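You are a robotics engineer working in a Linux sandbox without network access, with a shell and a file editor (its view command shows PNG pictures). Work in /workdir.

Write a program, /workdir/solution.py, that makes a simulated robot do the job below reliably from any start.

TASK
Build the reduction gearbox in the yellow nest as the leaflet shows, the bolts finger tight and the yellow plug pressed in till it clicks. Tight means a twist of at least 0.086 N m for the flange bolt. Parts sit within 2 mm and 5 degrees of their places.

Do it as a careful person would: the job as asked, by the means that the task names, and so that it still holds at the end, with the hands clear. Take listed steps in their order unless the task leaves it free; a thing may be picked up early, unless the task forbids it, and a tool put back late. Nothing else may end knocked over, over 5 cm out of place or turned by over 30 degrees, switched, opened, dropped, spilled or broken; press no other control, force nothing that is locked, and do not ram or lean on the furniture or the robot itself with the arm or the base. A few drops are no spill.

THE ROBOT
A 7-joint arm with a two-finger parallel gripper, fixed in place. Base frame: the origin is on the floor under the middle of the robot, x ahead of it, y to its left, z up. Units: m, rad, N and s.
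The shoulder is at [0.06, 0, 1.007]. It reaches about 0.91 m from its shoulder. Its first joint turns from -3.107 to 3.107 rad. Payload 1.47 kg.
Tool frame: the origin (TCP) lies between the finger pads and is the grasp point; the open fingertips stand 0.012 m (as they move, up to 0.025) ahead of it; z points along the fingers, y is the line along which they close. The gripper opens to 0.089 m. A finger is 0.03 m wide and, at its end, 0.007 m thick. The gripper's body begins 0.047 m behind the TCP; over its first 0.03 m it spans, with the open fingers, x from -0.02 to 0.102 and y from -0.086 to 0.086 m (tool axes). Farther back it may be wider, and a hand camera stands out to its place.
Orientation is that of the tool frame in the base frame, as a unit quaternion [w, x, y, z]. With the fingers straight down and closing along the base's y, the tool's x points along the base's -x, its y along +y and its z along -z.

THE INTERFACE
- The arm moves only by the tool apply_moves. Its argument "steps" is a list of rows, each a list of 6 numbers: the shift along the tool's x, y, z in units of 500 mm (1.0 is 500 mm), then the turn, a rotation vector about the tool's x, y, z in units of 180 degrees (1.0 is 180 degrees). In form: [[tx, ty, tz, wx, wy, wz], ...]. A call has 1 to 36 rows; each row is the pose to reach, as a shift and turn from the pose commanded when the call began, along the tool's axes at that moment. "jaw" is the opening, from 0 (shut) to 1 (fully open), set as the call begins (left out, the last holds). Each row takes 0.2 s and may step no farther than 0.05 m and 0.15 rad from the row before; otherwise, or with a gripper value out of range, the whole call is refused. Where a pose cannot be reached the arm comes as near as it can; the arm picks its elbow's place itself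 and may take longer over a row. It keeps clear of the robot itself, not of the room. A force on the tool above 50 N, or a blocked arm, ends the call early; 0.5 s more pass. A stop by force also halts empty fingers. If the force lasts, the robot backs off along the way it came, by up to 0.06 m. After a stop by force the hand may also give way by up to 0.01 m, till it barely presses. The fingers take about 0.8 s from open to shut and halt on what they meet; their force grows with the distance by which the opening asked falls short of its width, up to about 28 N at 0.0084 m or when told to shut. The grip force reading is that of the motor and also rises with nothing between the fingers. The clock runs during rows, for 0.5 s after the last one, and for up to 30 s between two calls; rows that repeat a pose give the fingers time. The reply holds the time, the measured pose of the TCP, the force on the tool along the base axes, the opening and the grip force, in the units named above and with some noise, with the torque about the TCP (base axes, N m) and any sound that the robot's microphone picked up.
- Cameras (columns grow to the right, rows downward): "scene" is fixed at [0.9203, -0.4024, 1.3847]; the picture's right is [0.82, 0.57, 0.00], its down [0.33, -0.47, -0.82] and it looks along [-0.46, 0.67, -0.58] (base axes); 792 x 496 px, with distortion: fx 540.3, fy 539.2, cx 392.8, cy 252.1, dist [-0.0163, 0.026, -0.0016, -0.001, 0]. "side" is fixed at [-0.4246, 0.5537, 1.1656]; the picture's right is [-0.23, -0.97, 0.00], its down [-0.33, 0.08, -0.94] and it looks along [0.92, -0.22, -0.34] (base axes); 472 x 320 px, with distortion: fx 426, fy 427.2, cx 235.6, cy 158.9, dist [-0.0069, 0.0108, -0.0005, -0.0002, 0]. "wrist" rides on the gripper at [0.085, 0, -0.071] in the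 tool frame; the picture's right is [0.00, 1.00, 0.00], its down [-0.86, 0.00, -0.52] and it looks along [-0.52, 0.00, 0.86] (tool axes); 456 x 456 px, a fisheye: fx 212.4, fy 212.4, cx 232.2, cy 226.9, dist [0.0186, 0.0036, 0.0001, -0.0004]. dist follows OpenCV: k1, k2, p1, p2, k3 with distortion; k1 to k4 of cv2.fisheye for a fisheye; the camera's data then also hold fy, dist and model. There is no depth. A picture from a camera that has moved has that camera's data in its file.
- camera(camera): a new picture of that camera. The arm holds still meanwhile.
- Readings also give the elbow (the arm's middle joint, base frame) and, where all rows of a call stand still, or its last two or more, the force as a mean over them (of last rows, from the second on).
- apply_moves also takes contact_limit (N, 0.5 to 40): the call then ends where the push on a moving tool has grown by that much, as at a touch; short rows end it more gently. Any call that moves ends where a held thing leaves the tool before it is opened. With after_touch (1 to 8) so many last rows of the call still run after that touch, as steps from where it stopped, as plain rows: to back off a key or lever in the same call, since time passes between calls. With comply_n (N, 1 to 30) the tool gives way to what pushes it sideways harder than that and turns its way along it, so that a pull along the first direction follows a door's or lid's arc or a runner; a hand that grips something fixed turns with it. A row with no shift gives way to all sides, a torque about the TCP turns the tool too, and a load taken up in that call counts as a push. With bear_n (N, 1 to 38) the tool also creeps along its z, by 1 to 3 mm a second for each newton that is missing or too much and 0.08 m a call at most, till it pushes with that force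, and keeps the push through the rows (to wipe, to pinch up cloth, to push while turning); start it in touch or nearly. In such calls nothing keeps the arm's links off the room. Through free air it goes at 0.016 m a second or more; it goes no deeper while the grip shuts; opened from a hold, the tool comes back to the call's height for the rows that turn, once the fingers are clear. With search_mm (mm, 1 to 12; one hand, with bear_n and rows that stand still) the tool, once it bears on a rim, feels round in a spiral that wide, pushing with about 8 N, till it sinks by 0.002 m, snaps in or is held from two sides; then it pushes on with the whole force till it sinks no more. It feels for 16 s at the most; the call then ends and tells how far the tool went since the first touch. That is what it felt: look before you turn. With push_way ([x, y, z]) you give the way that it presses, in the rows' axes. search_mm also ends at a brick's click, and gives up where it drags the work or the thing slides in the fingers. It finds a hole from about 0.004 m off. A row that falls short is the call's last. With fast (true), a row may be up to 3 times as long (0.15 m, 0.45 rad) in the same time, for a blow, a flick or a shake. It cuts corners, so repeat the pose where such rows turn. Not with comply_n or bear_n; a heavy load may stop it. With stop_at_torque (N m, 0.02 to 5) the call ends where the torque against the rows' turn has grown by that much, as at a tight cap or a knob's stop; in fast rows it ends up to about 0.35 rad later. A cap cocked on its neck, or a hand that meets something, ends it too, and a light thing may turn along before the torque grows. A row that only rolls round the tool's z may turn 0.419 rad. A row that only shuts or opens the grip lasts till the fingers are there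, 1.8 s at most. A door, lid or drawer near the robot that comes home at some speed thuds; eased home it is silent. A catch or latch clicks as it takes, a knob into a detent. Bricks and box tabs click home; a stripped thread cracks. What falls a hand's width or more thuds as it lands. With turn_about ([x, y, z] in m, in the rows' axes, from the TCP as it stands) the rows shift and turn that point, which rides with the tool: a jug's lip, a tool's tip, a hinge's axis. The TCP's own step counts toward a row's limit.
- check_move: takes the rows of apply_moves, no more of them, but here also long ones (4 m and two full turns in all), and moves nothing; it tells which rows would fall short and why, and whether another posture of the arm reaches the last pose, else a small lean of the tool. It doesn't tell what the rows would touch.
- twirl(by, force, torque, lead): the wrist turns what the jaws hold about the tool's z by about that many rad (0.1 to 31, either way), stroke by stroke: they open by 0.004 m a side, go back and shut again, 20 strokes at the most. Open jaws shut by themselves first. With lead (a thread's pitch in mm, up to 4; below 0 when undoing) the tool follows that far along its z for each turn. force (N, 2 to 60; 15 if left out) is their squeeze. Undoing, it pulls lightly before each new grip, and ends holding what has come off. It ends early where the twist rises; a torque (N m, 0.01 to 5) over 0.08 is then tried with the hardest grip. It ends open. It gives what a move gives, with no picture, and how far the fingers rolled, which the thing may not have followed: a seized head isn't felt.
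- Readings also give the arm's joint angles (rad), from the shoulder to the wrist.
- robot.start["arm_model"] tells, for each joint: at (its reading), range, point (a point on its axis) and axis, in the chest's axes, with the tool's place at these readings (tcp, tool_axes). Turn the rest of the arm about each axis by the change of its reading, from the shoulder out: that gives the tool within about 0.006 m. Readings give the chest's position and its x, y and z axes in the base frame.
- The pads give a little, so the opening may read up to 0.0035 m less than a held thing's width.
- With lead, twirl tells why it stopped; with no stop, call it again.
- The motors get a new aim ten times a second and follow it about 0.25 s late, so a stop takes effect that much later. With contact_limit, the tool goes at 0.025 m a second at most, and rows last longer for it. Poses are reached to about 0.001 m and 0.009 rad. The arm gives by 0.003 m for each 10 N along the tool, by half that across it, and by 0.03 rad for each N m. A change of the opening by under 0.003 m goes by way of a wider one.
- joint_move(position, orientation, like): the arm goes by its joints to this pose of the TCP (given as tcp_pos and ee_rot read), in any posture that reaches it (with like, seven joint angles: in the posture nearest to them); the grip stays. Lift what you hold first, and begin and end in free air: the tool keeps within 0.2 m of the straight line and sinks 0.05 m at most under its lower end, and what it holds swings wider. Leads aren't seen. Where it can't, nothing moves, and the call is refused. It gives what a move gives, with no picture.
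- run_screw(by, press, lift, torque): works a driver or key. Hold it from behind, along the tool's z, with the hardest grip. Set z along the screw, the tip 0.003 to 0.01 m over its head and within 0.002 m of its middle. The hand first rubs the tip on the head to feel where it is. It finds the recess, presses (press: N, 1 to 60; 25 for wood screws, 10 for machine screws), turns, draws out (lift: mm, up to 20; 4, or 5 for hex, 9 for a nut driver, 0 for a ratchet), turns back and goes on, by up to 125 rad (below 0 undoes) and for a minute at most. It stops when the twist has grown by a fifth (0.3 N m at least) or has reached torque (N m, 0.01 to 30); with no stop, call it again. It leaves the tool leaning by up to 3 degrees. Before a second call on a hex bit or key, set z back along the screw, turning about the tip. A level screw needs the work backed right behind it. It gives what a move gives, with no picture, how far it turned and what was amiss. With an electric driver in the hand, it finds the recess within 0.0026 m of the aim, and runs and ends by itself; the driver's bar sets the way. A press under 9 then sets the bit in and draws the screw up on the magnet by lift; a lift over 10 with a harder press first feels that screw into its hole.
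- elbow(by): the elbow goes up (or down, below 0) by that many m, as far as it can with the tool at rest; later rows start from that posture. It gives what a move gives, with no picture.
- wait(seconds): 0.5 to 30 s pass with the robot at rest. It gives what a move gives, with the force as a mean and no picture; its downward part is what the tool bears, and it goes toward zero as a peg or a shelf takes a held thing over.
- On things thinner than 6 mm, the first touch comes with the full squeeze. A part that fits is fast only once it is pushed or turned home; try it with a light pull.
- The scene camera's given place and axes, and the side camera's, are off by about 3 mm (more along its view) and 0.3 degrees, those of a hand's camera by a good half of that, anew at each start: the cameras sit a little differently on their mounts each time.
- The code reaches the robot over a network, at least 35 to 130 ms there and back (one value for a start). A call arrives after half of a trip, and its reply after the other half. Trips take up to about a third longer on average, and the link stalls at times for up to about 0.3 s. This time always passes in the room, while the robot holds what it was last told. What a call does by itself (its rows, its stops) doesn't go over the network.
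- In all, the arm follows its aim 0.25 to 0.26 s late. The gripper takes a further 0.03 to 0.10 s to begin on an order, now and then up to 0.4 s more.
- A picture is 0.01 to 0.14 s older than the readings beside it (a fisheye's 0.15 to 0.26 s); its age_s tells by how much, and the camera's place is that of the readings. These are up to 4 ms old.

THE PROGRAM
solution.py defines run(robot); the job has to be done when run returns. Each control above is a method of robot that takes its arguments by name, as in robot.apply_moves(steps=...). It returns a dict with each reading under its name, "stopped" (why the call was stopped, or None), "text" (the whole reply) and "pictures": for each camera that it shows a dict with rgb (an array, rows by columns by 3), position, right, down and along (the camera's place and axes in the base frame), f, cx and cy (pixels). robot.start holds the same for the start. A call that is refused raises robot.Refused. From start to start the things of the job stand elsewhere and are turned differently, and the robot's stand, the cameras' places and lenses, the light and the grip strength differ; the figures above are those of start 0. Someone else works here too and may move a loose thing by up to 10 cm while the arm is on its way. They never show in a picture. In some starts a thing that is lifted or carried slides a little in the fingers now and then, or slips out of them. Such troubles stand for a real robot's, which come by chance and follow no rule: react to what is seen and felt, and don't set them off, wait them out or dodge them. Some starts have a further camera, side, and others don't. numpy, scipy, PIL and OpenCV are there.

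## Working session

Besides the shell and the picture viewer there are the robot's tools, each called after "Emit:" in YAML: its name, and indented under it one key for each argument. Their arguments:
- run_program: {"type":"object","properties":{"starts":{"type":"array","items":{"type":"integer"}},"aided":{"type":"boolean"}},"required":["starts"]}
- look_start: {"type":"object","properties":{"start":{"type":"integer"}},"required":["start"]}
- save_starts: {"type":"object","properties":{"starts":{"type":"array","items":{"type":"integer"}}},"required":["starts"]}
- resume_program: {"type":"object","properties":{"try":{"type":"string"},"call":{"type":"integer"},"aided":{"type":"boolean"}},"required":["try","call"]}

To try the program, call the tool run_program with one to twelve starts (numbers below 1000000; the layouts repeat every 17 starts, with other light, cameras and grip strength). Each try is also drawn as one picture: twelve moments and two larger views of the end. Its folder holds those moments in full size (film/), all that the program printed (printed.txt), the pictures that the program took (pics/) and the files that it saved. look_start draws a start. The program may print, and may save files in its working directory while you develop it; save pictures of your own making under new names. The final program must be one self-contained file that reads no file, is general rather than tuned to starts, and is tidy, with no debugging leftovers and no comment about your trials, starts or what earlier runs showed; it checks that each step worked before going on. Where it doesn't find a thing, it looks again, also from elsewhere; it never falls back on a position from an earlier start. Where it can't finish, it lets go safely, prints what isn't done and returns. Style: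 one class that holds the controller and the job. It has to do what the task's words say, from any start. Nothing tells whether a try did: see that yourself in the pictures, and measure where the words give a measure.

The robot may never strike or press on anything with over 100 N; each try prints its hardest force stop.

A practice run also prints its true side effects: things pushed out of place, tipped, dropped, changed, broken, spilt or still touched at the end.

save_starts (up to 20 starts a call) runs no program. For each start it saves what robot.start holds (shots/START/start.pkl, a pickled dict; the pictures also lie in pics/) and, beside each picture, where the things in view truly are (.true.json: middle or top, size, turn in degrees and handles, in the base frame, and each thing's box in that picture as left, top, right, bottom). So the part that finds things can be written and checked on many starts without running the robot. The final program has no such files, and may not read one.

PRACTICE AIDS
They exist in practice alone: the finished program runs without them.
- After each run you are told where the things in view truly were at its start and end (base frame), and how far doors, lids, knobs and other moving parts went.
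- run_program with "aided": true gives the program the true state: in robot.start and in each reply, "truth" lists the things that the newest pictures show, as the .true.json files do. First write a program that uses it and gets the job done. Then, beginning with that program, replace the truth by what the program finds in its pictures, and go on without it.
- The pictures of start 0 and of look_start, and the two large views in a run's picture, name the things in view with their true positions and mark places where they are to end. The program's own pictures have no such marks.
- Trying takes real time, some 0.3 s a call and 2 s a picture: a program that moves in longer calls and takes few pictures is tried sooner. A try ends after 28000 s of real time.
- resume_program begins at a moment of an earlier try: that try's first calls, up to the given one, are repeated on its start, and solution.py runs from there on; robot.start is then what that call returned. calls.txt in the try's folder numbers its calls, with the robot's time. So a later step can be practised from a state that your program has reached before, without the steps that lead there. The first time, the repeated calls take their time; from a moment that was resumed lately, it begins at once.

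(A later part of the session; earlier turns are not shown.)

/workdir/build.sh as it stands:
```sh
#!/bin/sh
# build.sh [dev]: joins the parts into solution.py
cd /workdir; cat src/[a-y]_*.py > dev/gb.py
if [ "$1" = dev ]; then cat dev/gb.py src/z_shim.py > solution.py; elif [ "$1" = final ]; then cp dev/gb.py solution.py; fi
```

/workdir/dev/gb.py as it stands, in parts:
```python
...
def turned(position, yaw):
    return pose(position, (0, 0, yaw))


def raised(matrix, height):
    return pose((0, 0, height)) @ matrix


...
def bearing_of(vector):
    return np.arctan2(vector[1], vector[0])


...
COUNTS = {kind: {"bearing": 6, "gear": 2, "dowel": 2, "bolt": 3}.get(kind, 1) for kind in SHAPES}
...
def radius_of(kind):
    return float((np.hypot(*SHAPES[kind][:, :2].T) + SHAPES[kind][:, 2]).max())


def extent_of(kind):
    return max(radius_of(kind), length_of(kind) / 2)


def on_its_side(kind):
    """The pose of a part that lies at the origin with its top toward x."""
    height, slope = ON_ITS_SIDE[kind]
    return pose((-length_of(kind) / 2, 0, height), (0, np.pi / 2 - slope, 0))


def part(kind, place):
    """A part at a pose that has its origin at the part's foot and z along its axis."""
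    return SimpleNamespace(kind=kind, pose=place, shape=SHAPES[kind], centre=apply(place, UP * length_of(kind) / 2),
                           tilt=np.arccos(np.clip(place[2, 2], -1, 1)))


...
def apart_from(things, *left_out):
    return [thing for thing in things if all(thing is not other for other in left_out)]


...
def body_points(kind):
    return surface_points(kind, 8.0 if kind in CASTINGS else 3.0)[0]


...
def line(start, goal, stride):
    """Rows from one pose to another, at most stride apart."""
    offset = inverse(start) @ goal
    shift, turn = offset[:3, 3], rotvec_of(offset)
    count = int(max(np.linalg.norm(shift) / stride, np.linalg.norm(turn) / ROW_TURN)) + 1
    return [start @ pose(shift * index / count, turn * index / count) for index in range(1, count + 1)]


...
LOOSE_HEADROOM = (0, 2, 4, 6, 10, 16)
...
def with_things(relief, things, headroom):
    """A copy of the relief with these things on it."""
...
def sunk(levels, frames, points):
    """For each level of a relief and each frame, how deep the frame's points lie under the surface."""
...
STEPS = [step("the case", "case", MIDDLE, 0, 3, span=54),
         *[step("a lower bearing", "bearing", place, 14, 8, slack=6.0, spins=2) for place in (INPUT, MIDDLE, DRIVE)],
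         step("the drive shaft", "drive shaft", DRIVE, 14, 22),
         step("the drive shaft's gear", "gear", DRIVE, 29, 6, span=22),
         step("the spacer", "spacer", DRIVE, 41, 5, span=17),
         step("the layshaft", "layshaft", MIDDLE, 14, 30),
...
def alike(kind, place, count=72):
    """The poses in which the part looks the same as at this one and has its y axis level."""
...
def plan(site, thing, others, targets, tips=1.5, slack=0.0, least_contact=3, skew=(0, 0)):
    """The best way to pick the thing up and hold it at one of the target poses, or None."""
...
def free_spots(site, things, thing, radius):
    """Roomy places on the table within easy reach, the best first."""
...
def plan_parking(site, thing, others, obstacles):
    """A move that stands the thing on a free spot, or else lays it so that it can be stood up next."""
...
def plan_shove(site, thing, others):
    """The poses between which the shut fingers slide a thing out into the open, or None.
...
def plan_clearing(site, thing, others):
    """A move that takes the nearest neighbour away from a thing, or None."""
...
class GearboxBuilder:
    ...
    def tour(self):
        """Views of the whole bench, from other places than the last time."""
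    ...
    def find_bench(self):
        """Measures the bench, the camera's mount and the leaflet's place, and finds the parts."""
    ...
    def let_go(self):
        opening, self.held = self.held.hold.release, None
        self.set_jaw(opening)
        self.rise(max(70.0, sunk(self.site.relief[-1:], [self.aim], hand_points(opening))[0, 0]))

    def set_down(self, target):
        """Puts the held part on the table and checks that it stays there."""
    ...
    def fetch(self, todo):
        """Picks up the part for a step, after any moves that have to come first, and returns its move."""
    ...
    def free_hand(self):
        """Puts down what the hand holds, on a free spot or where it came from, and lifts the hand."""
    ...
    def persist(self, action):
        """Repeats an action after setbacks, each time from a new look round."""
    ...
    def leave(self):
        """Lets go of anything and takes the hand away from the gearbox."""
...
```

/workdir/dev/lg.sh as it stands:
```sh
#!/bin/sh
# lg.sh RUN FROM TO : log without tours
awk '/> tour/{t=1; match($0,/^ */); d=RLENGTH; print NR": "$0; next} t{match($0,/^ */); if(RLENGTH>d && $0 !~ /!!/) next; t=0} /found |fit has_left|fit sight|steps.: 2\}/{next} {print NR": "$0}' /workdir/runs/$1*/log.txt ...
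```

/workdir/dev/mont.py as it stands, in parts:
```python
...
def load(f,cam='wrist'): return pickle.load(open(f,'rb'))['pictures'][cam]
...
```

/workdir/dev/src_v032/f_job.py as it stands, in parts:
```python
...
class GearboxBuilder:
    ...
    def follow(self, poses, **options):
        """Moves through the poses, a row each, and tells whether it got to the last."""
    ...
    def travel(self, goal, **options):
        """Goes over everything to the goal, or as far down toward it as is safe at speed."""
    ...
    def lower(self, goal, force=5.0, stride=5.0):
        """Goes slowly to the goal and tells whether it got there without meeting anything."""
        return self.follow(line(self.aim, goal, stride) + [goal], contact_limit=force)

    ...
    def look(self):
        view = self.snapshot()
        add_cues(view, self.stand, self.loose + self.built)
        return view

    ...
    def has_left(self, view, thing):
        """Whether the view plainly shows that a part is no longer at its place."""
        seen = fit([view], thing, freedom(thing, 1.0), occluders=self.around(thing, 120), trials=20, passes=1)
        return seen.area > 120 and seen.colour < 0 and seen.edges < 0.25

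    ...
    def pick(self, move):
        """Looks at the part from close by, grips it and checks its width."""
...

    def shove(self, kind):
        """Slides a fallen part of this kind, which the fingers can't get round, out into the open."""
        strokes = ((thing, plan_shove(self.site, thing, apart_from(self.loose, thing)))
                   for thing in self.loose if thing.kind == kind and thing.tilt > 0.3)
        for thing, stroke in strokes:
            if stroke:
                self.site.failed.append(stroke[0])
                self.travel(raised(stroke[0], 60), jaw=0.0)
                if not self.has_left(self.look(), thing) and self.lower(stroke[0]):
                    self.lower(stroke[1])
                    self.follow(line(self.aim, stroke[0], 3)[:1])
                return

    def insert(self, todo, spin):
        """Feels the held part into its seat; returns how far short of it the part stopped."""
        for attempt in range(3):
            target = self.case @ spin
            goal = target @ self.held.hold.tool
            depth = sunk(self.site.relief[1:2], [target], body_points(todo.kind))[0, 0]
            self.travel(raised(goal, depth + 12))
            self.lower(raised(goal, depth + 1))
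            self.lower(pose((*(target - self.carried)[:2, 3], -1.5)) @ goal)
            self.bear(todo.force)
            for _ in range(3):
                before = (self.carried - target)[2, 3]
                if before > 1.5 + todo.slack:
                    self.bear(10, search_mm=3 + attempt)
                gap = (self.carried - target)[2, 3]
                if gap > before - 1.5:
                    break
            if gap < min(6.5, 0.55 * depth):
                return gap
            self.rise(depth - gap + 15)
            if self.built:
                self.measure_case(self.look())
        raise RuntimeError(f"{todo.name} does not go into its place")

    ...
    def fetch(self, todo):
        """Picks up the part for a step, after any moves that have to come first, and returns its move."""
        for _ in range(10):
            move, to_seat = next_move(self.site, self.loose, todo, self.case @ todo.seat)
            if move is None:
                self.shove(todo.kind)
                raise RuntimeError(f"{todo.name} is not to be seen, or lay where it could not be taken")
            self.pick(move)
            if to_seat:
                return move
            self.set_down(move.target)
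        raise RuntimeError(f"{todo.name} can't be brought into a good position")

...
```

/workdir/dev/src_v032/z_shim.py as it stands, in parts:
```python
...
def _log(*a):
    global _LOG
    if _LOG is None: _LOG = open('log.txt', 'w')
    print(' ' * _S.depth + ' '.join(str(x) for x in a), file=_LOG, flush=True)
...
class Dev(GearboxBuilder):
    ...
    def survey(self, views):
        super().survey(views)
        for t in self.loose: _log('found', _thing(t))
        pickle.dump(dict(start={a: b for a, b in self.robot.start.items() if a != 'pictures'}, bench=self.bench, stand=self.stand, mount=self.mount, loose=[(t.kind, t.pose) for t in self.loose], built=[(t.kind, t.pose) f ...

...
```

View /workdir/v/m.png

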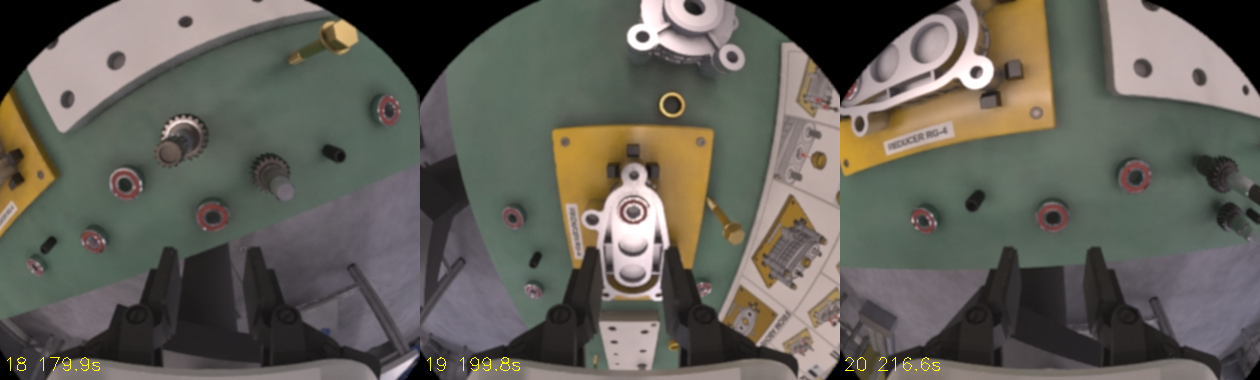

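```bash
cd /workdir && python3 - <<'E'
p='src/f_job.py'; s=open(p).read()
old=s[s.index('    def shove(self'):s.index('    def insert(self')]
new='''    def shove(self, thing, start, end):
        """Slides a fallen part, which the fingers can't get round, out into the open."""
        self.site.failed.append(start)
        self.travel(raised(start, 60), jaw=0.0)
        if not self.has_left(self.look(), thing) and self.lower(start):
            self.lower(end)
            self.follow(line(self.aim, start, 3)[:1])

    def make_room(self, todo):
        """Shoves a cramped part for this step, or else returns a move that clears a neighbour away from it."""
        for thing in (thing for thing in self.loose if thing.kind == todo.kind and thing.tilt > 0.3):
            stroke = plan_shove(self.site, thing, apart_from(self.loose, thing))
            if stroke:
                self.shove(thing, *stroke)
                raise RuntimeError(f"{todo.name} had to be shoved into the open")
            move = plan_clearing(self.site, thing, apart_from(self.loose, thing))
            if move:
                return move
        raise RuntimeError(f"{todo.name} is not to be seen, or lies where it can't be taken")

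'''
s=s.replace(old,new)
s=s.replace('''            if move is None:
                self.shove(todo.kind)
                raise RuntimeError(f"{todo.name} is not to be seen, or lay where it could not be taken")
            self.pick(move)
''','''            move = move or self.make_room(todo)
            self.pick(move)
''')
open(p,'w').write(s)
E
cat dev/hook_stage.py; cat src/z_shim.py
```

```text
def hook(robot):
    b=Dev(robot); b.find_bench()
    rng=np.random.default_rng(int(abs(b.bench[1,3]*1000))%100000)
    H=np.pi/2
    T={'bolt':[(138,0,H),(138,-5,-H),(117,0,H),(250,49,0),(250,-61,np.pi),(0,81,0)],
       'dowel':[(x,s*78,0) for x in (-60,0,60) for s in (1,-1)]+[(140,0,H),(20,84,.8)],
       'plug':[(x,s*85,0) for x in (-40,10,50) for s in (1,-1)]+[(30,86,.5)],
       'input shaft':[(260,-65,0),(128,0,H),(260,53,np.pi),(0,-85,0)],
       'spacer':[(0,83,0),(0,-83,0),(135,0,H)]}
    def stage(kind):
        things=sorted((t for t in b.loose if t.kind==kind),key=lambda t:np.linalg.norm(t.centre-b.site.arm.shoulder))
        for n in rng.permutation(len(T[kind])):
            x,y,h=T[kind][n]; t=things[0]; others=apart_from(b.loose,t); goal=part(kind,turned((x,y,0),h)@on_its_side(kind))
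            if any(np.linalg.norm((o.centre-goal.centre)[:2])<extent_of(o.kind)+extent_of(kind)+22 for o in others): continue
            if t.tilt<.3:
                L=[turned(s,bearing_of(b.site.arm.shoulder-s)+w)@on_its_side(kind) for s in free_spots(b.site,b.loose,t,extent_of(kind))[:3] for w in (0,.6,-.6,1.2,-1.2)]
                mv=next(filter(None,(plan(b.site,t,others,alike(kind,l)) for l in L)),None)
                if not mv: return
                b.pick(mv); b.set_down(mv.target); t=b.loose[-1]; others=apart_from(b.loose,t); things=[t]
            for lift in (13,24):
                mv=plan(b.site,t,others,alike(kind,raised(goal.pose,lift)))
                if mv: break
            if not mv: continue
            b.pick(mv); g=mv.target@mv.hold.tool; b.travel(raised(g,20)); b.lower(g); b.loose.append(goal); b.let_go(); _log('STAGED',kind,x,y,h); return
    for kind in rng.permutation(list(T))[:4]:
        try: stage(str(kind))
        except RuntimeError as e:
            b.free_hand(); b.survey(b.tour())
    b.survey(b.tour()); b.find_bench=lambda:None; b.build()

# ---- dev shim
import pickle, time, traceback, functools, os
SKIP_TWIRL = os.path.exists('/workdir/dev/SKIP_TWIRL')
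np.set_printoptions(suppress=True, precision=1, linewidth=200)
_NAMES={'lower reducer case':'case','reducer cover':'cover','sealed ball bearing':'bearing','splined input shaft':'input shaft','short layshaft':'layshaft','plain drive shaft':'drive shaft','reducer gear':'gear','brass spacer tube':'spacer','black dowel':'dowel'}
_LOG = None
_S = SimpleNamespace(depth=0, calls=0, pics=0, truth=[])
def _log(*a):
    global _LOG
    if _LOG is None: _LOG = open('log.txt', 'w')
    print(' ' * _S.depth + ' '.join(str(x) for x in a), file=_LOG, flush=True)
def _pose(M):
    sw, h = swing_and_heading(M)
    return f"{M[:3,3]} h{np.degrees(h):.0f} lean{np.degrees(np.linalg.norm(sw)):.0f}"
def _thing(t):
    if t is None: return 'None'
    s = f"{t.kind}{t.pose[:3,3]} tilt{np.degrees(t.tilt):.0f}"
    if hasattr(t, 'edges'): s += f" c{t.colour:.2f} e{t.edges:.2f} a{t.area:.0f}"
    return s
def _arg(a):
    if isinstance(a, np.ndarray) and a.shape == (4, 4): return _pose(a) if a[2,2] < 0 else str(a[:3,3])
    if isinstance(a, partial): return a.func.__name__
    if hasattr(a, 'hold'): return f"[{_thing(a.thing)} w{a.hold.width} tool {_pose(a.start@a.hold.tool)} -> {_pose(a.target@a.hold.tool)} worth {a.worth:.1f}]"
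    if hasattr(a, 'seat'): return a.name
    if hasattr(a, 'kind'): return _thing(a)
    if hasattr(a, 'lens'): return f'pic{getattr(a,"n","")}'
    if isinstance(a, list): return f'list{len(a)}'
    if isinstance(a, (float, np.floating)): return f'{a:.2f}'
    return str(a)

class Dev(GearboxBuilder):
    def call(self, control, aim=None, **k):
        name = getattr(control, '__name__', '?')
        try:
            return super().call(control, aim, **k)
        finally:
            r = self.reading; _S.calls += 1
            kk = {a: (len(b) if a == 'steps' else round(b, 2) if isinstance(b, float) else b) for a, b in k.items() if a not in ('push_way', 'position', 'orientation', 'like')}
            err = (self.tool - aim)[:3, 3] if aim is not None else ''
            F = np.array(r['wrist_force']) @ self.bench[:3, :3]
            extra = [l for l in r['text'].split('\n') if not l.startswith(('clock', 'tcp_pos', 'ee_rot', 'wrist_force', 'ft_torque', 'width', 'gripper_force', 'joint angles', 'elbow', 'chest', 'joints allow', 'stops so far'))]
            _log(f". {r['clock']:.0f} {'jump' if 'position' in k else ''}{kk} {_pose(self.tool)} err{err} w{self.width:.1f} F{F} j{np.round(r['joint angles'],1)}", ' | '.join(extra)[:300])
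    def snapshot(self):
        self.follow([self.aim] * 2)
        reply = self.robot.camera(camera="wrist"); picture = reply["pictures"]["wrist"]
        _S.pics += 1; _S.calls += 1; _S.truth = reply.get('truth', [])
        view = make_view(picture, self.tool, self.width, self.mount, self.rays); view.n = _S.pics
        lens = {a: b for a, b in picture.items() if a != 'rgb'}
        os.makedirs('views', exist_ok=True)
        cv2.imwrite(f'views/{_S.pics}.png', np.ascontiguousarray(picture['rgb'][..., ::-1]))
        pickle.dump(dict(lens=lens, tool=self.tool, width=self.width, mount=self.mount, bench=self.bench, stand=self.stand, truth=_S.truth, case=self.case,
                         loose=[(t.kind, t.pose) for t in self.loose], built=[(t.kind, t.pose) for t in self.built]), open(f'views/{_S.pics}.pkl', 'wb'))
        _log(f'pic{_S.pics}')
        return view
    def tighten(self, hole):
        if not SKIP_TWIRL: super().tighten(hole)
    def versus(self, thing):
        c = [apply(inverse(self.bench), np.array(t['centre']) * 1e3) - thing.centre for t in _S.truth if _NAMES.get(t['name']) == thing.kind]
        return min(c, key=np.linalg.norm) if c else None
    def sight(self, view, thing):
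        seen = super().sight(view, thing)
        _log('sight', _thing(thing), '=>', _thing(seen), 'true-seen', self.versus(seen or thing))
        return seen
    def measure_case(self, view):
        super().measure_case(view)
        _log('case', self.case[:3, 3], f'{np.degrees(rotvec_of(self.case)[2]):.2f}', 'true-seen', self.versus(self.built[0]), 'last', self.built[-1].kind, self.versus(self.built[-1]))
    def survey(self, views):
        super().survey(views)
        for t in self.loose: _log('found', _thing(t))
        pickle.dump(dict(start={a: b for a, b in self.robot.start.items() if a != 'pictures'}, bench=self.bench, stand=self.stand, mount=self.mount, loose=[(t.kind, t.pose) for t in self.loose], built=[(t.kind, t.pose) for t in self.built]), open(f'survey{_S.pics}.pkl', 'wb'))

_fit = fit
def fit(*a, **k):
    r = _fit(*a, **k)
    if len(a[0]) == 1 and traceback.extract_stack(limit=2)[0].name != 'identify': _log('fit', traceback.extract_stack(limit=2)[0].name, _thing(r))
    return r

def _traced(name):
    f = getattr(Dev, name)
    def g(self, *a, **k):
        _log(f'> {name}', *map(_arg, a)); _S.depth += 1
        try:
            r = f(self, *a, **k)
            if r is not None and name != 'tour': _log('=', _arg(r))
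            return r
        except RuntimeError as e:
            _log('!!', e); raise
        finally: _S.depth -= 1
    setattr(Dev, name, g)
for _n in 'tour shove pick let_go set_down insert feel_top fit_part check_seated tighten free_hand leave find_bench'.split(): _traced(_n)

class _Wrap:
    def __init__(self, robot, start): self._r, self.start = robot, start
    def __getattr__(self, n): return getattr(self._r, n)

def run(robot):
    if os.path.exists('/workdir/dev/hook.py'):
        try: exec(open('/workdir/dev/hook.py').read(), globals()); return hook(robot)
        except Exception: print(traceback.format_exc()[-900:]); return
    b = Dev(robot)
    try: b.build()
    except SystemExit: print('stopped before twirl')
    except Exception: traceback.print_exc(file=_LOG); print(traceback.format_exc()[-700:])
    print(f"clock {b.reading['clock']:.0f} calls {_S.calls} pics {_S.pics} cpu {time.process_time():.0f}")
```

```bash
cd /workdir && cat > dev/hook_cramp.py <<'E'
def hook(robot):
    b=Dev(robot); b.find_bench()
    rng=np.random.default_rng(int(abs(b.bench[1,3]*1000))%100000)
    H=np.pi/2
    def places(kind):
        r=radius_of(kind); f=b.stand[1]
        P=[(rng.uniform(-150,180),f-r-rng.uniform(0,12),rng.normal(0,.15)) for _ in range(5)]
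        P+=[(rng.uniform(200,330),s,0) for s in (39+r+rng.uniform(3,8),-51-r-rng.uniform(3,8))]*2
        P+=[(147-r-rng.uniform(3,8),rng.uniform(-20,10),H),(rng.uniform(-50,50),-71-r-rng.uniform(2,6),0),(rng.uniform(-50,50),71+r+rng.uniform(2,6),0)]
        return [(x,y,h+np.pi*rng.integers(2)) for x,y,h in P]
    def stage(kind):
        t=min((t for t in b.loose if t.kind==kind),key=lambda t:np.linalg.norm(t.centre-b.site.arm.shoulder)); P=places(kind)
        for n in rng.permutation(len(P)):
            x,y,h=P[n]; others=apart_from(b.loose,t); goal=part(kind,turned((x,y,0),h)@on_its_side(kind))
            if sunk(with_things(np.zeros_like(b.site.relief),others,LOOSE_HEADROOM)[5:]-16,[goal.pose],body_points(kind))[0,0]>1.5: continue
            if t.tilt<.3:
                L=[turned(s,bearing_of(b.site.arm.shoulder-s)+w)@on_its_side(kind) for s in free_spots(b.site,b.loose,t,extent_of(kind))[:3] for w in (0,.6,-.6,1.2,-1.2)]
                mv=next(filter(None,(plan(b.site,t,others,alike(kind,l)) for l in L)),None)
                if not mv: return
                b.pick(mv); b.set_down(mv.target); t=b.loose[-1]; others=apart_from(b.loose,t)
            for lift,roll in product((4,13,24),(0,.3,-.3)):
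                mv=plan(b.site,t,others,alike(kind,raised(goal.pose,lift))@turned((0,0,0),roll),tips=-lift+1.5)
                if mv: break
            if not mv: continue
            b.pick(mv); g=mv.target@mv.hold.tool; b.travel(raised(g,20)); b.lower(g); b.loose.append(goal); b.let_go(); _log('STAGED',kind,round(x),round(y),round(h,1),lift,roll); return True
    def recover(kind):
        todo=next(s for s in STEPS if s.kind==kind)
        if COUNTS[kind]>1:
            t=max((t for t in b.loose if t.kind==kind),key=lambda t:t.tilt)
            for _ in range(3):
                if t.tilt<.3: return
                o=apart_from(b.loose,t); mv=plan_parking(b.site,t,o,o) or b.make_room(todo); b.pick(mv); b.set_down(mv.target); t=max((t for t in b.loose if t.kind==kind),key=lambda t:t.tilt)
        else: b.fetch(todo); b.free_hand()
    for kind in rng.permutation(['drive shaft','drive shaft','layshaft','input shaft','spacer','plug','bolt','bearing'])[:6]:
        kind=str(kind)
        try:
            if stage(kind):
                b.survey(b.tour()); b.persist(partial(recover,kind)); _log('RECOVERED',kind)
        except RuntimeError as e:
            _log('LOST',kind,e); b.free_hand(); b.survey(b.tour())
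    b.leave()
E
cp dev/hook_cramp.py dev/hook.py; python3 - <<'E'
p='/workdir/src/z_shim.py'; s=open(p).read()
s=s.replace('''worth {a.worth:.1f}]"''','''worth {a.worth:.1f} roll{np.degrees(np.arcsin((a.start@a.hold.tool)[2,1])):.0f} off{np.linalg.norm(part(a.thing.kind,a.start).centre-a.thing.centre):.0f}]"''')
open(p,'w').write(s)
E
./build.sh dev
```

```text
(no output)
```

Emit:
run_program:
  starts: [3,7,10,14]
  aided: true

```text
start 3: the program ran to its end; ended at 805 s after 408 calls; force stops 0; side effects: none; picture: runs/033_start3/film.png
truly, at the start (base frame, m): lower reducer case middle [0.159, 0.568, 0.743], turned -49.0 degrees; reducer cover middle [0.27, 0.719, 0.757], turned -48.0 degrees; sealed ball bearing middle [0.368, 0.368, 0.736], turned 138.0 degrees; sealed ball bearing middle [0.68, 0.389, 0.736], turned 133.0 degrees; sealed ball bearing middle [0.225, 0.461, 0.736], turned -95.0 degrees; sealed ball bearing middle [0.405, 0.299, 0.736], turned -30.0 degrees; sealed ball bearing middle [0.491, 0.226, 0.736], turned -114.0 degrees; sealed ball bearing middle [0.569, 0.199, 0.736], turned -9.0 degrees; splined input shaft middle [0.267, 0.603, 0.774], turned -172.0 degrees; short layshaft middle [0.73, 0.308, 0.759], turned 23.0 degrees; plain drive shaft middle [0.646, 0.297, 0.784], turned -45.0 degrees; reducer gear middle [0.13, 0.767, 0.736], turned -59.0 degrees; reducer gear middle [0.028, 0.665, 0.736], turned -141.0 degrees; brass spacer tube middle [0.305, 0.417, 0.739], turned 52.0 degrees; black dowel middle [0.468, 0.593, 0.741], turned -123.0 degrees; black dowel middle [0.456, 0.497, 0.753], turned 80.0 degrees
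truly, at the end (base frame, m): lower reducer case middle [0.159, 0.568, 0.743], turned -49.0 degrees; reducer cover middle [0.27, 0.719, 0.757], turned -48.0 degrees; sealed ball bearing middle [0.368, 0.368, 0.736], turned 138.0 degrees; sealed ball bearing middle [0.68, 0.389, 0.736], turned 133.0 degrees; sealed ball bearing middle [0.225, 0.461, 0.736], turned -95.0 degrees; sealed ball bearing middle [0.405, 0.299, 0.736], turned -30.0 degrees; sealed ball bearing middle [0.491, 0.226, 0.736], turned -114.0 degrees; sealed ball bearing middle [0.569, 0.199, 0.736], turned -9.0 degrees; splined input shaft middle [0.267, 0.603, 0.774], turned -172.0 degrees; short layshaft middle [0.478, 0.288, 0.742], turned 159.0 degrees; plain drive shaft middle [0.646, 0.297, 0.784], turned -45.0 degrees; reducer gear middle [0.13, 0.767, 0.736], turned -59.0 degrees; reducer gear middle [0.028, 0.665, 0.736], turned -141.0 degrees; brass spacer tube middle [0.305, 0.417, 0.739], turned 52.0 degrees; black dowel middle [0.468, 0.593, 0.741], turned -123.0 degrees; black dowel middle [0.281, 0.465, 0.741], turned 140.0 degrees
Setback: a bolt had to be shoved into the open.

start 7: the program ran to its end; ended at 995 s after 521 calls; force stops 0; side effects: rg input is still touched; picture: runs/033_start7/film.png
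truly, at the start (base frame, m): lower reducer case middle [0.178, 0.499, 0.743], turned -41.0 degrees; reducer cover middle [0.329, 0.578, 0.757], turned -34.0 degrees; sealed ball bearing middle [0.51, 0.479, 0.736], turned 167.0 degrees; sealed ball bearing middle [0.562, 0.431, 0.736], turned -14.0 degrees; sealed ball bearing middle [0.553, 0.043, 0.736], turned 148.0 degrees; sealed ball bearing middle [0.692, 0.271, 0.736], turned -70.0 degrees; sealed ball bearing middle [0.806, 0.308, 0.736], turned -103.0 degrees; sealed ball bearing middle [0.66, 0.063, 0.736], turned -17.0 degrees; splined input shaft middle [0.571, 0.102, 0.774], turned -98.0 degrees; short layshaft middle [0.397, 0.277, 0.759], turned -88.0 degrees; plain drive shaft middle [0.682, 0.191, 0.784], turned -45.0 degrees; reducer gear middle [0.111, 0.631, 0.736], turned -19.0 degrees; reducer gear middle [0.051, 0.562, 0.736], turned -104.0 degrees; brass spacer tube middle [0.199, 0.695, 0.739], turned 99.0 degrees; black dowel middle [0.416, 0.358, 0.753], turned 150.0 degrees; black dowel middle [0.627, 0.355, 0.741], turned 120.0 degrees
truly, at the end (base frame, m): lower reducer case middle [0.178, 0.499, 0.743], turned -41.0 degrees; reducer cover middle [0.329, 0.578, 0.757], turned -34.0 degrees; sealed ball bearing middle [0.51, 0.479, 0.736], turned 167.0 degrees; sealed ball bearing middle [0.562, 0.431, 0.736], turned -14.0 degrees; sealed ball bearing middle [0.553, 0.043, 0.736], turned 148.0 degrees; sealed ball bearing middle [0.692, 0.271, 0.736], turned -70.0 degrees; sealed ball bearing middle [0.806, 0.308, 0.736], turned -103.0 degrees; sealed ball bearing middle [0.66, 0.063, 0.736], turned -17.0 degrees; splined input shaft middle [0.547, 0.128, 0.943], turned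 -80.0 degrees; short layshaft middle [0.225, 0.58, 0.759], turned -87.0 degrees; plain drive shaft middle [0.24, 0.396, 0.774], turned -56.0 degrees; reducer gear middle [0.111, 0.631, 0.736], turned -19.0 degrees; reducer gear middle [0.051, 0.562, 0.736], turned -104.0 degrees; brass spacer tube middle [0.174, 0.607, 0.739], turned 93.0 degrees; black dowel middle [0.281, 0.395, 0.741], turned 170.0 degrees; black dowel middle [0.627, 0.355, 0.741], turned 120.0 degrees
 travel
    self.unflip()
    ~~~~~~~~~~~^^
  File "solution.py", line 1483, in unflip
    self.jump(goal, posture(self.site.arm, goal)[0])
    ~~~~~~~~~^^^^^^^^^^^^^^^^^^^^^^^^^^^^^^^^^^^^^^^
  File "solution.py", line 1437, in jump
    self.call(self.robot.joint_move, goal, position=(target[:3, 3] / 1000).tolist(),
    ~~~~~~~~~^^^^^^^^^^^^^^^^^^^^^^^^^^^^^^^^^^^^^^^^^^^^^^^^^^^^^^^^^^^^^^^^^^^^^^^
              orientation=orientation.tolist(), like=[float(angle) for angle in angles])
              ^^^^^^^^^^^^^^^^^^^^^^^^^^^^^^^^^^^^^^^^^^^^^^^^^^^^^^^^^^^^^^^^^^^^^^^^^^
  File "solution.py", line 1876, in call
    return super().call(control, aim, **k)
           ~~~~~~~~~~~~^^^^^^^^^^^^^^^^^^^
  File "solution.py", line 1413, in call
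    raise RuntimeError(f"the robot refused a move: {refusal}") from None
RuntimeError: the robot refused a move: it found no way there; nothing moved

start 10: the program ran to its end; ended at 1353 s after 686 calls; force stops 0; side effects: none; picture: runs/033_start10/film.png
truly, at the start (base frame, m): lower reducer case middle [0.189, 0.512, 0.743], turned 47.0 degrees; reducer cover middle [0.244, 0.343, 0.757], turned -35.0 degrees; sealed ball bearing middle [0.399, 0.211, 0.736], turned -148.0 degrees; sealed ball bearing middle [0.349, 0.238, 0.736], turned 158.0 degrees; sealed ball bearing middle [0.691, 0.329, 0.736], turned -6.0 degrees; sealed ball bearing middle [0.521, 0.372, 0.736], turned -154.0 degrees; sealed ball bearing middle [0.685, 0.209, 0.736], turned 114.0 degrees; sealed ball bearing middle [0.587, 0.061, 0.736], turned 142.0 degrees; splined input shaft middle [0.525, 0.163, 0.774], turned -117.0 degrees; short layshaft middle [0.417, 0.183, 0.742], turned -46.0 degrees; plain drive shaft middle [0.611, 0.191, 0.784], turned -45.0 degrees; reducer gear middle [0.233, 0.65, 0.736], turned -159.0 degrees; reducer gear middle [0.092, 0.588, 0.736], turned 139.0 degrees; brass spacer tube middle [0.066, 0.466, 0.739], turned -144.0 degrees; black dowel middle [0.423, 0.256, 0.736], turned 34.0 degrees; black dowel middle [0.619, 0.092, 0.741], turned -125.0 degrees
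truly, at the end (base frame, m): lower reducer case middle [0.189, 0.512, 0.743], turned 47.0 degrees; reducer cover middle [0.244, 0.343, 0.757], turned -35.0 degrees; sealed ball bearing middle [0.399, 0.211, 0.736], turned -148.0 degrees; sealed ball bearing middle [0.349, 0.238, 0.736], turned 158.0 degrees; sealed ball bearing middle [0.691, 0.329, 0.736], turned -6.0 degrees; sealed ball bearing middle [0.514, 0.373, 0.736], turned -148.0 degrees; sealed ball bearing middle [0.685, 0.209, 0.736], turned 114.0 degrees; sealed ball bearing middle [0.587, 0.061, 0.736], turned 142.0 degrees; splined input shaft middle [0.119, 0.585, 0.774], turned 130.0 degrees; short layshaft middle [0.418, 0.171, 0.742], turned 133.0 degrees; plain drive shaft middle [0.111, 0.65, 0.774], turned -139.0 degrees; reducer gear middle [0.233, 0.65, 0.736], turned -159.0 degrees; reducer gear middle [0.082, 0.508, 0.736], turned 139.0 degrees; brass spacer tube middle [0.012, 0.582, 0.741], turned -85.0 degrees; black dowel middle [0.423, 0.256, 0.736], turned 34.0 degrees; black dowel middle [0.619, 0.092, 0.741], turned -125.0 degrees
Setback: the drive shaft slipped out of the fingers.
Setback: the input shaft had to be shoved into the open.

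start 14: the program ran to its end; ended at 1073 s after 532 calls; force stops 0; side effects: none; picture: runs/033_start14/film.png
truly, at the start (base frame, m): lower reducer case middle [0.082, 0.472, 0.743], turned -63.0 degrees; reducer cover middle [0.198, 0.6, 0.757], turned -40.0 degrees; sealed ball bearing middle [0.27, 0.487, 0.736], turned 71.0 degrees; sealed ball bearing middle [0.448, 0.378, 0.736], turned 23.0 degrees; sealed ball bearing middle [0.68, 0.217, 0.736], turned 110.0 degrees; sealed ball bearing middle [0.211, 0.258, 0.736], turned -151.0 degrees; sealed ball bearing middle [0.528, 0.326, 0.736], turned -30.0 degrees; sealed ball bearing middle [0.534, 0.041, 0.736], turned -21.0 degrees; splined input shaft middle [0.467, 0.104, 0.774], turned -83.0 degrees; short layshaft middle [0.436, 0.054, 0.759], turned 170.0 degrees; plain drive shaft middle [0.576, 0.155, 0.784], turned -45.0 degrees; reducer gear middle [-0.044, 0.563, 0.736], turned 83.0 degrees; reducer gear middle [0.159, 0.744, 0.736], turned -142.0 degrees; brass spacer tube middle [0.271, 0.245, 0.739], turned -1.0 degrees; black dowel middle [0.443, 0.161, 0.741], turned -103.0 degrees; black dowel middle [0.298, 0.35, 0.753], turned 140.0 degrees
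truly, at the end (base frame, m): lower reducer case middle [0.082, 0.472, 0.743], turned -63.0 degrees; reducer cover middle [0.198, 0.6, 0.757], turned -40.0 degrees; sealed ball bearing middle [0.27, 0.487, 0.736], turned 71.0 degrees; sealed ball bearing middle [0.448, 0.378, 0.736], turned 23.0 degrees; sealed ball bearing middle [0.68, 0.217, 0.736], turned 110.0 degrees; sealed ball bearing middle [0.211, 0.258, 0.736], turned -151.0 degrees; sealed ball bearing middle [0.528, 0.326, 0.736], turned -30.0 degrees; sealed ball bearing middle [0.534, 0.041, 0.736], turned -21.0 degrees; splined input shaft middle [0.629, 0.282, 0.742], turned 82.0 degrees; short layshaft middle [0.153, 0.367, 0.759], turned -85.0 degrees; plain drive shaft middle [0.211, 0.324, 0.774], turned 19.0 degrees; reducer gear middle [-0.044, 0.563, 0.736], turned 83.0 degrees; reducer gear middle [0.159, 0.744, 0.736], turned -142.0 degrees; brass spacer tube middle [0.271, 0.245, 0.739], turned -1.0 degrees; black dowel middle [0.443, 0.161, 0.741], turned -103.0 degrees; black dowel middle [0.197, 0.451, 0.741], turned 159.0 degrees
Setback: the layshaft did not stay where it was put.
```

```bash
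cd /workdir; for s in 3 7 10 14; do echo "== $s"; grep -E "STAGED|RECOVERED|LOST|!!|> shove|> pick" runs/033_start$s/log.txt | awk '/STAGED/{on=1} on||/!!|LOST/{print} /RECOVERED/{on=0}' | sed -E 's/  */ /g; s/ c[0-9.]+ e[0-9.]+ a[0-9]+//; s/tool \[[^]]*\]//; s/> pick //; s/worth [-0-9.]* //' | uniq | cut -c1-130; done
```

```text
== 3
 !! the layshaft did not stay where it was put
LOST layshaft the layshaft did not stay where it was put
STAGED plug 41 -89 0.0 4 0
[dowel[40.3 25.6 12. ] tilt0 w11  h-130 lean0 -> [ -60. -120. 31.8] h-70 lean0 roll0 off0]
[plug[ 20.4 -87.2 0. ] tilt0 w25  h-85 lean0 -> [ 1.6 -8.9 118.9] h-80 lean0 roll0 off0]
RECOVERED plug
STAGED bolt 279 55 0.0 24 0
> shove bolt[243.8 55.1 3.8] tilt86 [218.6 60.8 26.2] h-75 lean0 [302.6 83.3 26.2] h-75 lean0
[bolt[311.2 85.7 3.8] tilt86 w8  h-34 lean41 -> [-248.2 -61.2 32.7] h-126 lean41 roll-0 off6]
[bolt[-219.8 -21.5 3.8] tilt86 w8  h55 lean21 -> [ -77.5 -118.2 48.5] h-20 lean65 roll0 off0]
RECOVERED bolt
== 7
 !! the arm did not get where it was sent
LOST drive shaft the arm did not get where it was sent
STAGED drive shaft -114 125 -0.1 4 0.3
[dowel[ 11.7 -49.9 12. ] tilt0 w11  h-90 lean0 -> [-110. -120. 31.8] h-70 lean0 roll0 off0]
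[drive shaft[-157.5 130.2 11.4] tilt94 w11  h-6 lean30 -> [-320.6 -46.5 34.3] h-92 lean29 roll9 off0]
[drive shaft[-319. 14.4 11.4] tilt94 w11  h-92 lean44 -> [-183.5 -30. 62. ] h-0 lean50 roll-0 off0]
[drive shaft[-160.5 -29.2 0. ] tilt0 w11  h-70 lean0 -> [37.5 0. 96.8] h-95 lean0 roll0 off0]
RECOVERED drive shaft
 !! the spacer or a part near it is not where it was
LOST spacer the spacer or a part near it is not where it was
STAGED layshaft 133 124 0.1 4 0.3
[layshaft[105.1 129.6 13.4] tilt100 w11  h-176 lean20 -> [ 70.8 -120.2 36.8] h18 lean6 roll-17 off6]
[layshaft[ 66. -120.7 14.5] tilt96 w26  h17 lean36 -> [ 21.2 -123.2 32.4] h160 lean60 roll0 off0]
[layshaft[ 41.1 -130.4 0. ] tilt0 w15  h-95 lean0 -> [ 0. 0. 84.9] h-90 lean0 roll0 off0]
RECOVERED layshaft
 !! the bolt did not stay where it was put
LOST bolt the bolt did not stay where it was put
 !! the robot refused a move: it found no way there; nothing moved
LOST input shaft the robot refused a move: it found no way there; nothing moved
 !! the robot refused a move: it found no way there; nothing moved
== 10
STAGED spacer 314 56 0.0 13 0.3
[spacer[308.4 67.9 10.5] tilt90 w21  h-89 lean0 -> [-279.1 -128.2 33.9] h-116 lean0 roll-0 off0]
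[spacer[-276. -120.8 10.5] tilt90 w21  h-116 lean65 -> [-290.6 -117.3 31.6] h-50 lean25 roll-0 off0]
[spacer[-281.3 -128.4 0. ] tilt0 w21  h-50 lean0 -> [37.5 0. 82.9] h-85 lean0 roll0 off0]
RECOVERED spacer
 !! the layshaft could not be gripped
LOST layshaft the layshaft could not be gripped
 !! the bolt did not stay where it was put
LOST bolt the bolt did not stay where it was put
STAGED drive shaft 214 55 0.0 13 -0.3
[gear[-330.5 -68. 0. ] tilt0 w49  h-50 lean0 -> [-280. -130. 24.7] h-50 lean0 roll0 off0]
[drive shaft[169.6 55.9 11.4] tilt94 w11  h2 lean18 -> [-386.9 -59.3 35.1] h-13 lean4 roll-17 off6]
 !! the drive shaft slipped out of the fingers
[drive shaft[-382.9 -61.5 11.4] tilt94 w11  h-11 lean44 -> [-340.4 -71.8 62. ] h30 lean50 roll-0 off0]
[drive shaft[-321.4 -61.3 0. ] tilt0 w11  h-50 lean0 -> [37.5 0. 96.8] h-85 lean0 roll0 off0]
RECOVERED drive shaft
STAGED input shaft 168 129 3.0 13 -0.3
> shove input shaft[211.4 129.4 0.5] tilt85 [235.8 127.9 26.2] h105 lean0 [113.2 95. 26.2] h105 lean0
[input shaft[121.3 108.2 11.5] tilt90 w26  h159 lean17 -> [-176.2 91.3 34.8] h-35 lean0 roll-17 off0]
[input shaft[-194.3 107.2 11.5] tilt90 w11  h-35 lean30 -> [-297.1 -34.7 76.4] h-130 lean60 roll-0 off0]
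[input shaft[-308.5 -49.8 0. ] tilt0 w11  h-50 lean0 -> [-37.5 0. 98.8] h-80 lean0 roll0 off0]
RECOVERED input shaft
== 14
STAGED layshaft 98 123 2.9 4 -0.3
[dowel[-16.3 -39.9 12. ] tilt0 w11  h-80 lean0 -> [-160. -40. 31.8] h-60 lean0 roll0 off0]
[layshaft[124.8 113.9 14.5] tilt96 w26  h-13 lean10 -> [ 311. -124.2 36.9] h120 lean6 roll9 off0]
 !! the layshaft did not stay where it was put
[layshaft[ 299.6 -116.9 14.5] tilt96 w26  h119 lean41 -> [300. 106.5 32.2] h-10 lean55 roll0 off0]
[layshaft[278.9 111.4 0. ] tilt0 w15  h-110 lean0 -> [-0. 0. 84.9] h-80 lean0 roll0 off0]
RECOVERED layshaft
 !! the bolt did not stay where it was put
LOST bolt the bolt did not stay where it was put
 !! the input shaft did not stay where it was put
LOST input shaft the input shaft did not stay where it was put
STAGED drive shaft -122 131 3.3 13 -0.3
[drive shaft[-78.9 123.1 10.5] tilt94 w11  h-0 lean18 -> [251.9 -81. 35.1] h126 lean4 roll17 off0]
[drive shaft[254. -85. 11.4] tilt94 w15  h126 lean29 -> [ 301.2 -117.7 40.5] h-20 lean65 roll0 off0]
[drive shaft[ 280. -110.3 0. ] tilt0 w11  h-120 lean0 -> [37.5 0. 96.8] h-85 lean0 roll0 off0]
RECOVERED drive shaft
```

```bash
cd /workdir && grep -n "!!" runs/033_start7/log.txt | cut -c1-100; n=$(grep -n "did not get" runs/033_start7/log.txt | head -1 | cut -d: -f1); W=200 dev/lg.sh 033_start7 $((n-14)) $((n+12)); echo; n=$(grep -n "refused" runs/033_start7/log.txt | head -1 | cut -d: -f1);  W=200 dev/lg.sh 033_start7 $((n-14)) $((n+20)); python3 -c "
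import pickle,numpy as np
m=pickle.load(open('shots/7/start.pkl','rb'))['arm_model']; print(np.round(m['range'],2))"
```

```text
84: !! the arm did not get where it was sent
392: !! the spacer or a part near it is not where it was
692: !! the bolt did not stay where it was put
786: !! the robot refused a move: it found no way there; nothing moved
793:  !! the robot refused a move: it found no way there; nothing moved
794: !! the robot refused a move: it found no way there; nothing moved
72: > pick [drive shaft[317.1 19. 10. ] tilt0 c0.96 e0.57 a2156 w15 tool [299.4 4.2 54.5] h-140 lean60 -> [-108.3 -131.4 31.3] h140 lean34 worth 12.6 roll0 off0]
73: . 100 {steps: 21, jaw: 0.29} [298.4 4.1 139.9] h-140 lean60 err[-1.1 -0.1 0.4] w25.6 F[ 0.1 -1.1 0. ] j[ 1.5 1.3 -1.5 2.1 -0.8 -0.6 2. ] 
74: . 102 {steps: 7} [300.4 3.9 249.8] h-140 lean60 err[ 1. -0.3 -0.2] w25.6 F[-0.2 0.1 0.3] j[ 1.5 0.8 -1.5 2. -1.3 -0.3 2.1] 
75: . 108 jump{} [ 375.5 -113.1 279.9] h26 lean0 err[-0.2 -0.5 0.5] w25.6 F[0.1 0.9 0.5] j[ 0.1 0.3 0. 1.5 -0. 1.3 -2.7] 
76: . 115 {steps: 33, jaw: 0.29} [302.1 -0.6 150.1] h-134 lean58 err[ 0.1 -0.8 0.1] w25.6 F[-0.3 0.6 -0.6] j[ 1.3 0.8 -0.9 2.2 0.3 -0.4 0.5] 
77: . 116 {steps: 3, jaw: 0.29} [299.4 5. 139.5] h-140 lean60 err[0. 0.8 0. ] w25.6 F[-0.2 -0.2 -0.4] j[ 1.3 0.8 -0.9 2.2 0.4 -0.5 0.4] 
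78: . 118 {steps: 7} [298.8 4.2 250.7] h-140 lean60 err[-0.6 -0. 0.7] w25.6 F[-0.1 -0.9 -0.6] j[ 1.6 0.6 -1.2 2.2 0.5 -0.2 0.3] 
79: . 123 jump{} [ 375.9 -112.9 279.8] h26 lean0 err[ 0.1 -0.3 0.4] w25.6 F[-0.2 1.1 -0.3] j[ 0.1 0.3 -0. 1.5 0. 1.3 -2.7] 
80: . 130 {steps: 33, jaw: 0.29} [302.2 0.6 150.9] h-134 lean58 err[0.2 0.4 0.9] w25.6 F[ 0.6 -0.4 -0.1] j[ 1.3 0.8 -0.9 2.2 0.3 -0.4 0.4] 
81: . 131 {steps: 3, jaw: 0.29} [299.4 3.3 139.5] h-140 lean60 err[ 0. -0.9 0. ] w25.6 F[-0.5 0.6 0. ] j[ 1.3 0.8 -0.9 2.2 0.4 -0.5 0.5] 
82: . 133 {steps: 7} [298.8 4.2 250.9] h-140 lean60 err[-0.6 0.1 0.9] w25.6 F[0.2 0.5 0.3] j[ 1.6 0.6 -1.2 2.2 0.4 -0.2 0.3] 
83: . 137 jump{} [ 375.6 -112.5 279.5] h26 lean0 err[-0.1 0. 0.1] w25.6 F[-0.4 -0.4 -0.3] j[ 0.1 0.3 0. 1.5 -0. 1.3 -2.7] 
84: !! the arm did not get where it was sent
85: LOST drive shaft the arm did not get where it was sent
86: > free_hand
87: . 138 {steps: 1} [ 375.5 -112.5 280.5] h26 lean0 err[-0.2 0. 0.1] w25.6 F[-0. 0.1 0.6] j[ 0.1 0.3 0. 1.5 -0. 1.3 -2.7] 
88: > tour

773: sight input shaft[ 301.2 -122.3 0. ] tilt0 c0.79 e0.41 a2971 => input shaft[ 300.6 -122.7 0. ] tilt0 true-seen [1.1 0.6 0.2]
778: . 968 {steps: 1} [ 283.7 -132.5 134.2] h-150 lean55 err[ 0.8 0.3 -0.1] w30.6 F[0.3 0.1 0.2] j[ 0.3 0.1 0. 2.5 -2.1 0.5 2.5] 
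779: . 971 {steps: 13, cl: 5.0} [ 283.2 -132.7 74.2] h-150 lean55 err[ 0.3 0.1 -0.1] w30.6 F[-0.2 0.1 -0.1] j[ 0.3 0.3 0. 2.4 -2.2 0.6 2.7] 
780: . 972 {steps: 1, jaw: 0.0} [ 283.2 -132.8 74.2] h-150 lean55 err[ 0.2 0.1 -0.1] w11.9 F[-0.2 -0.8 0. ] j[ 0.3 0.3 0. 2.4 -2.2 0.6 2.7] 
781: > set_down [115.8 -88.6 11.5]
782: . 979 {steps: 31} [ 194.8 -149.6 142.6] h10 lean1 err[ 0.5 -0.6 0.3] w11.9 F[-0.1 -0.4 -1.3] j[ 0.2 0. 0.2 2.3 0. 0.8 -2.2] 
783: . 985 {steps: 20} [ 138.9 -159.2 51.4] h109 lean35 err[-1. -0.4 -0.2] w11.9 F[-0.1 0.9 -1.2] j[-1.1 0.8 1.1 2.6 -1.6 0.1 -2.9] 
784: . 986 {by: 0.3} [ 139.4 -159.3 51.3] h109 lean35 err w11.9 F[-0.4 -0. -1.5] j[-0.9 0.6 0.9 2.5 -1.7 -0.1 -2.7] out of reach, approached as far as the arm can: row 1
785: . 986 jump{} [ 139.4 -159.3 51.3] h109 lean35 err[-0.5 -0.5 -0.3] w11.9 F[-0.4 -0. -1.5] j[-0.9 0.6 0.9 2.5 -1.7 -0.1 -2.7] out of reach, approached as far as the arm can: row 1
788: > free_hand
789: > set_down [ 320. -110. 0.]
790: . 993 {steps: 36} [ 270.6 -135.8 105.8] h-140 lean32 err[-45.9 -6. 11.6] w11.7 F[ 0.4 -1. -1. ] j[-0.5 0.4 0.6 2. -3. -0.3 -3.1] out of reach, approached as far as the arm can: row 27 (row 27: jo
791: . 995 {steps: 10} [ 269.2 -136.8 250. ] h-140 lean31 err[-1.3 -1.1 -0. ] w11.7 F[-0.6 -0.6 -2.2] j[-0.6 0.2 0.7 1.8 -3. -0.7 -3.1] 
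792: . 995 jump{} [ 269.2 -136.8 250. ] h-140 lean31 err[-75.7 -28. -29.4] w11.7 F[-0.6 -0.6 -2.2] j[-0.6 0.2 0.7 1.8 -3. -0.7 -3.1] 
[[-3.05  3.05]
 [-2.02  2.06]
 [-3.05  3.05]
 [-0.05  3.16]
 [-3.05  3.05]
 [-1.66  3.11]
 [-3.05  3.05]]
```

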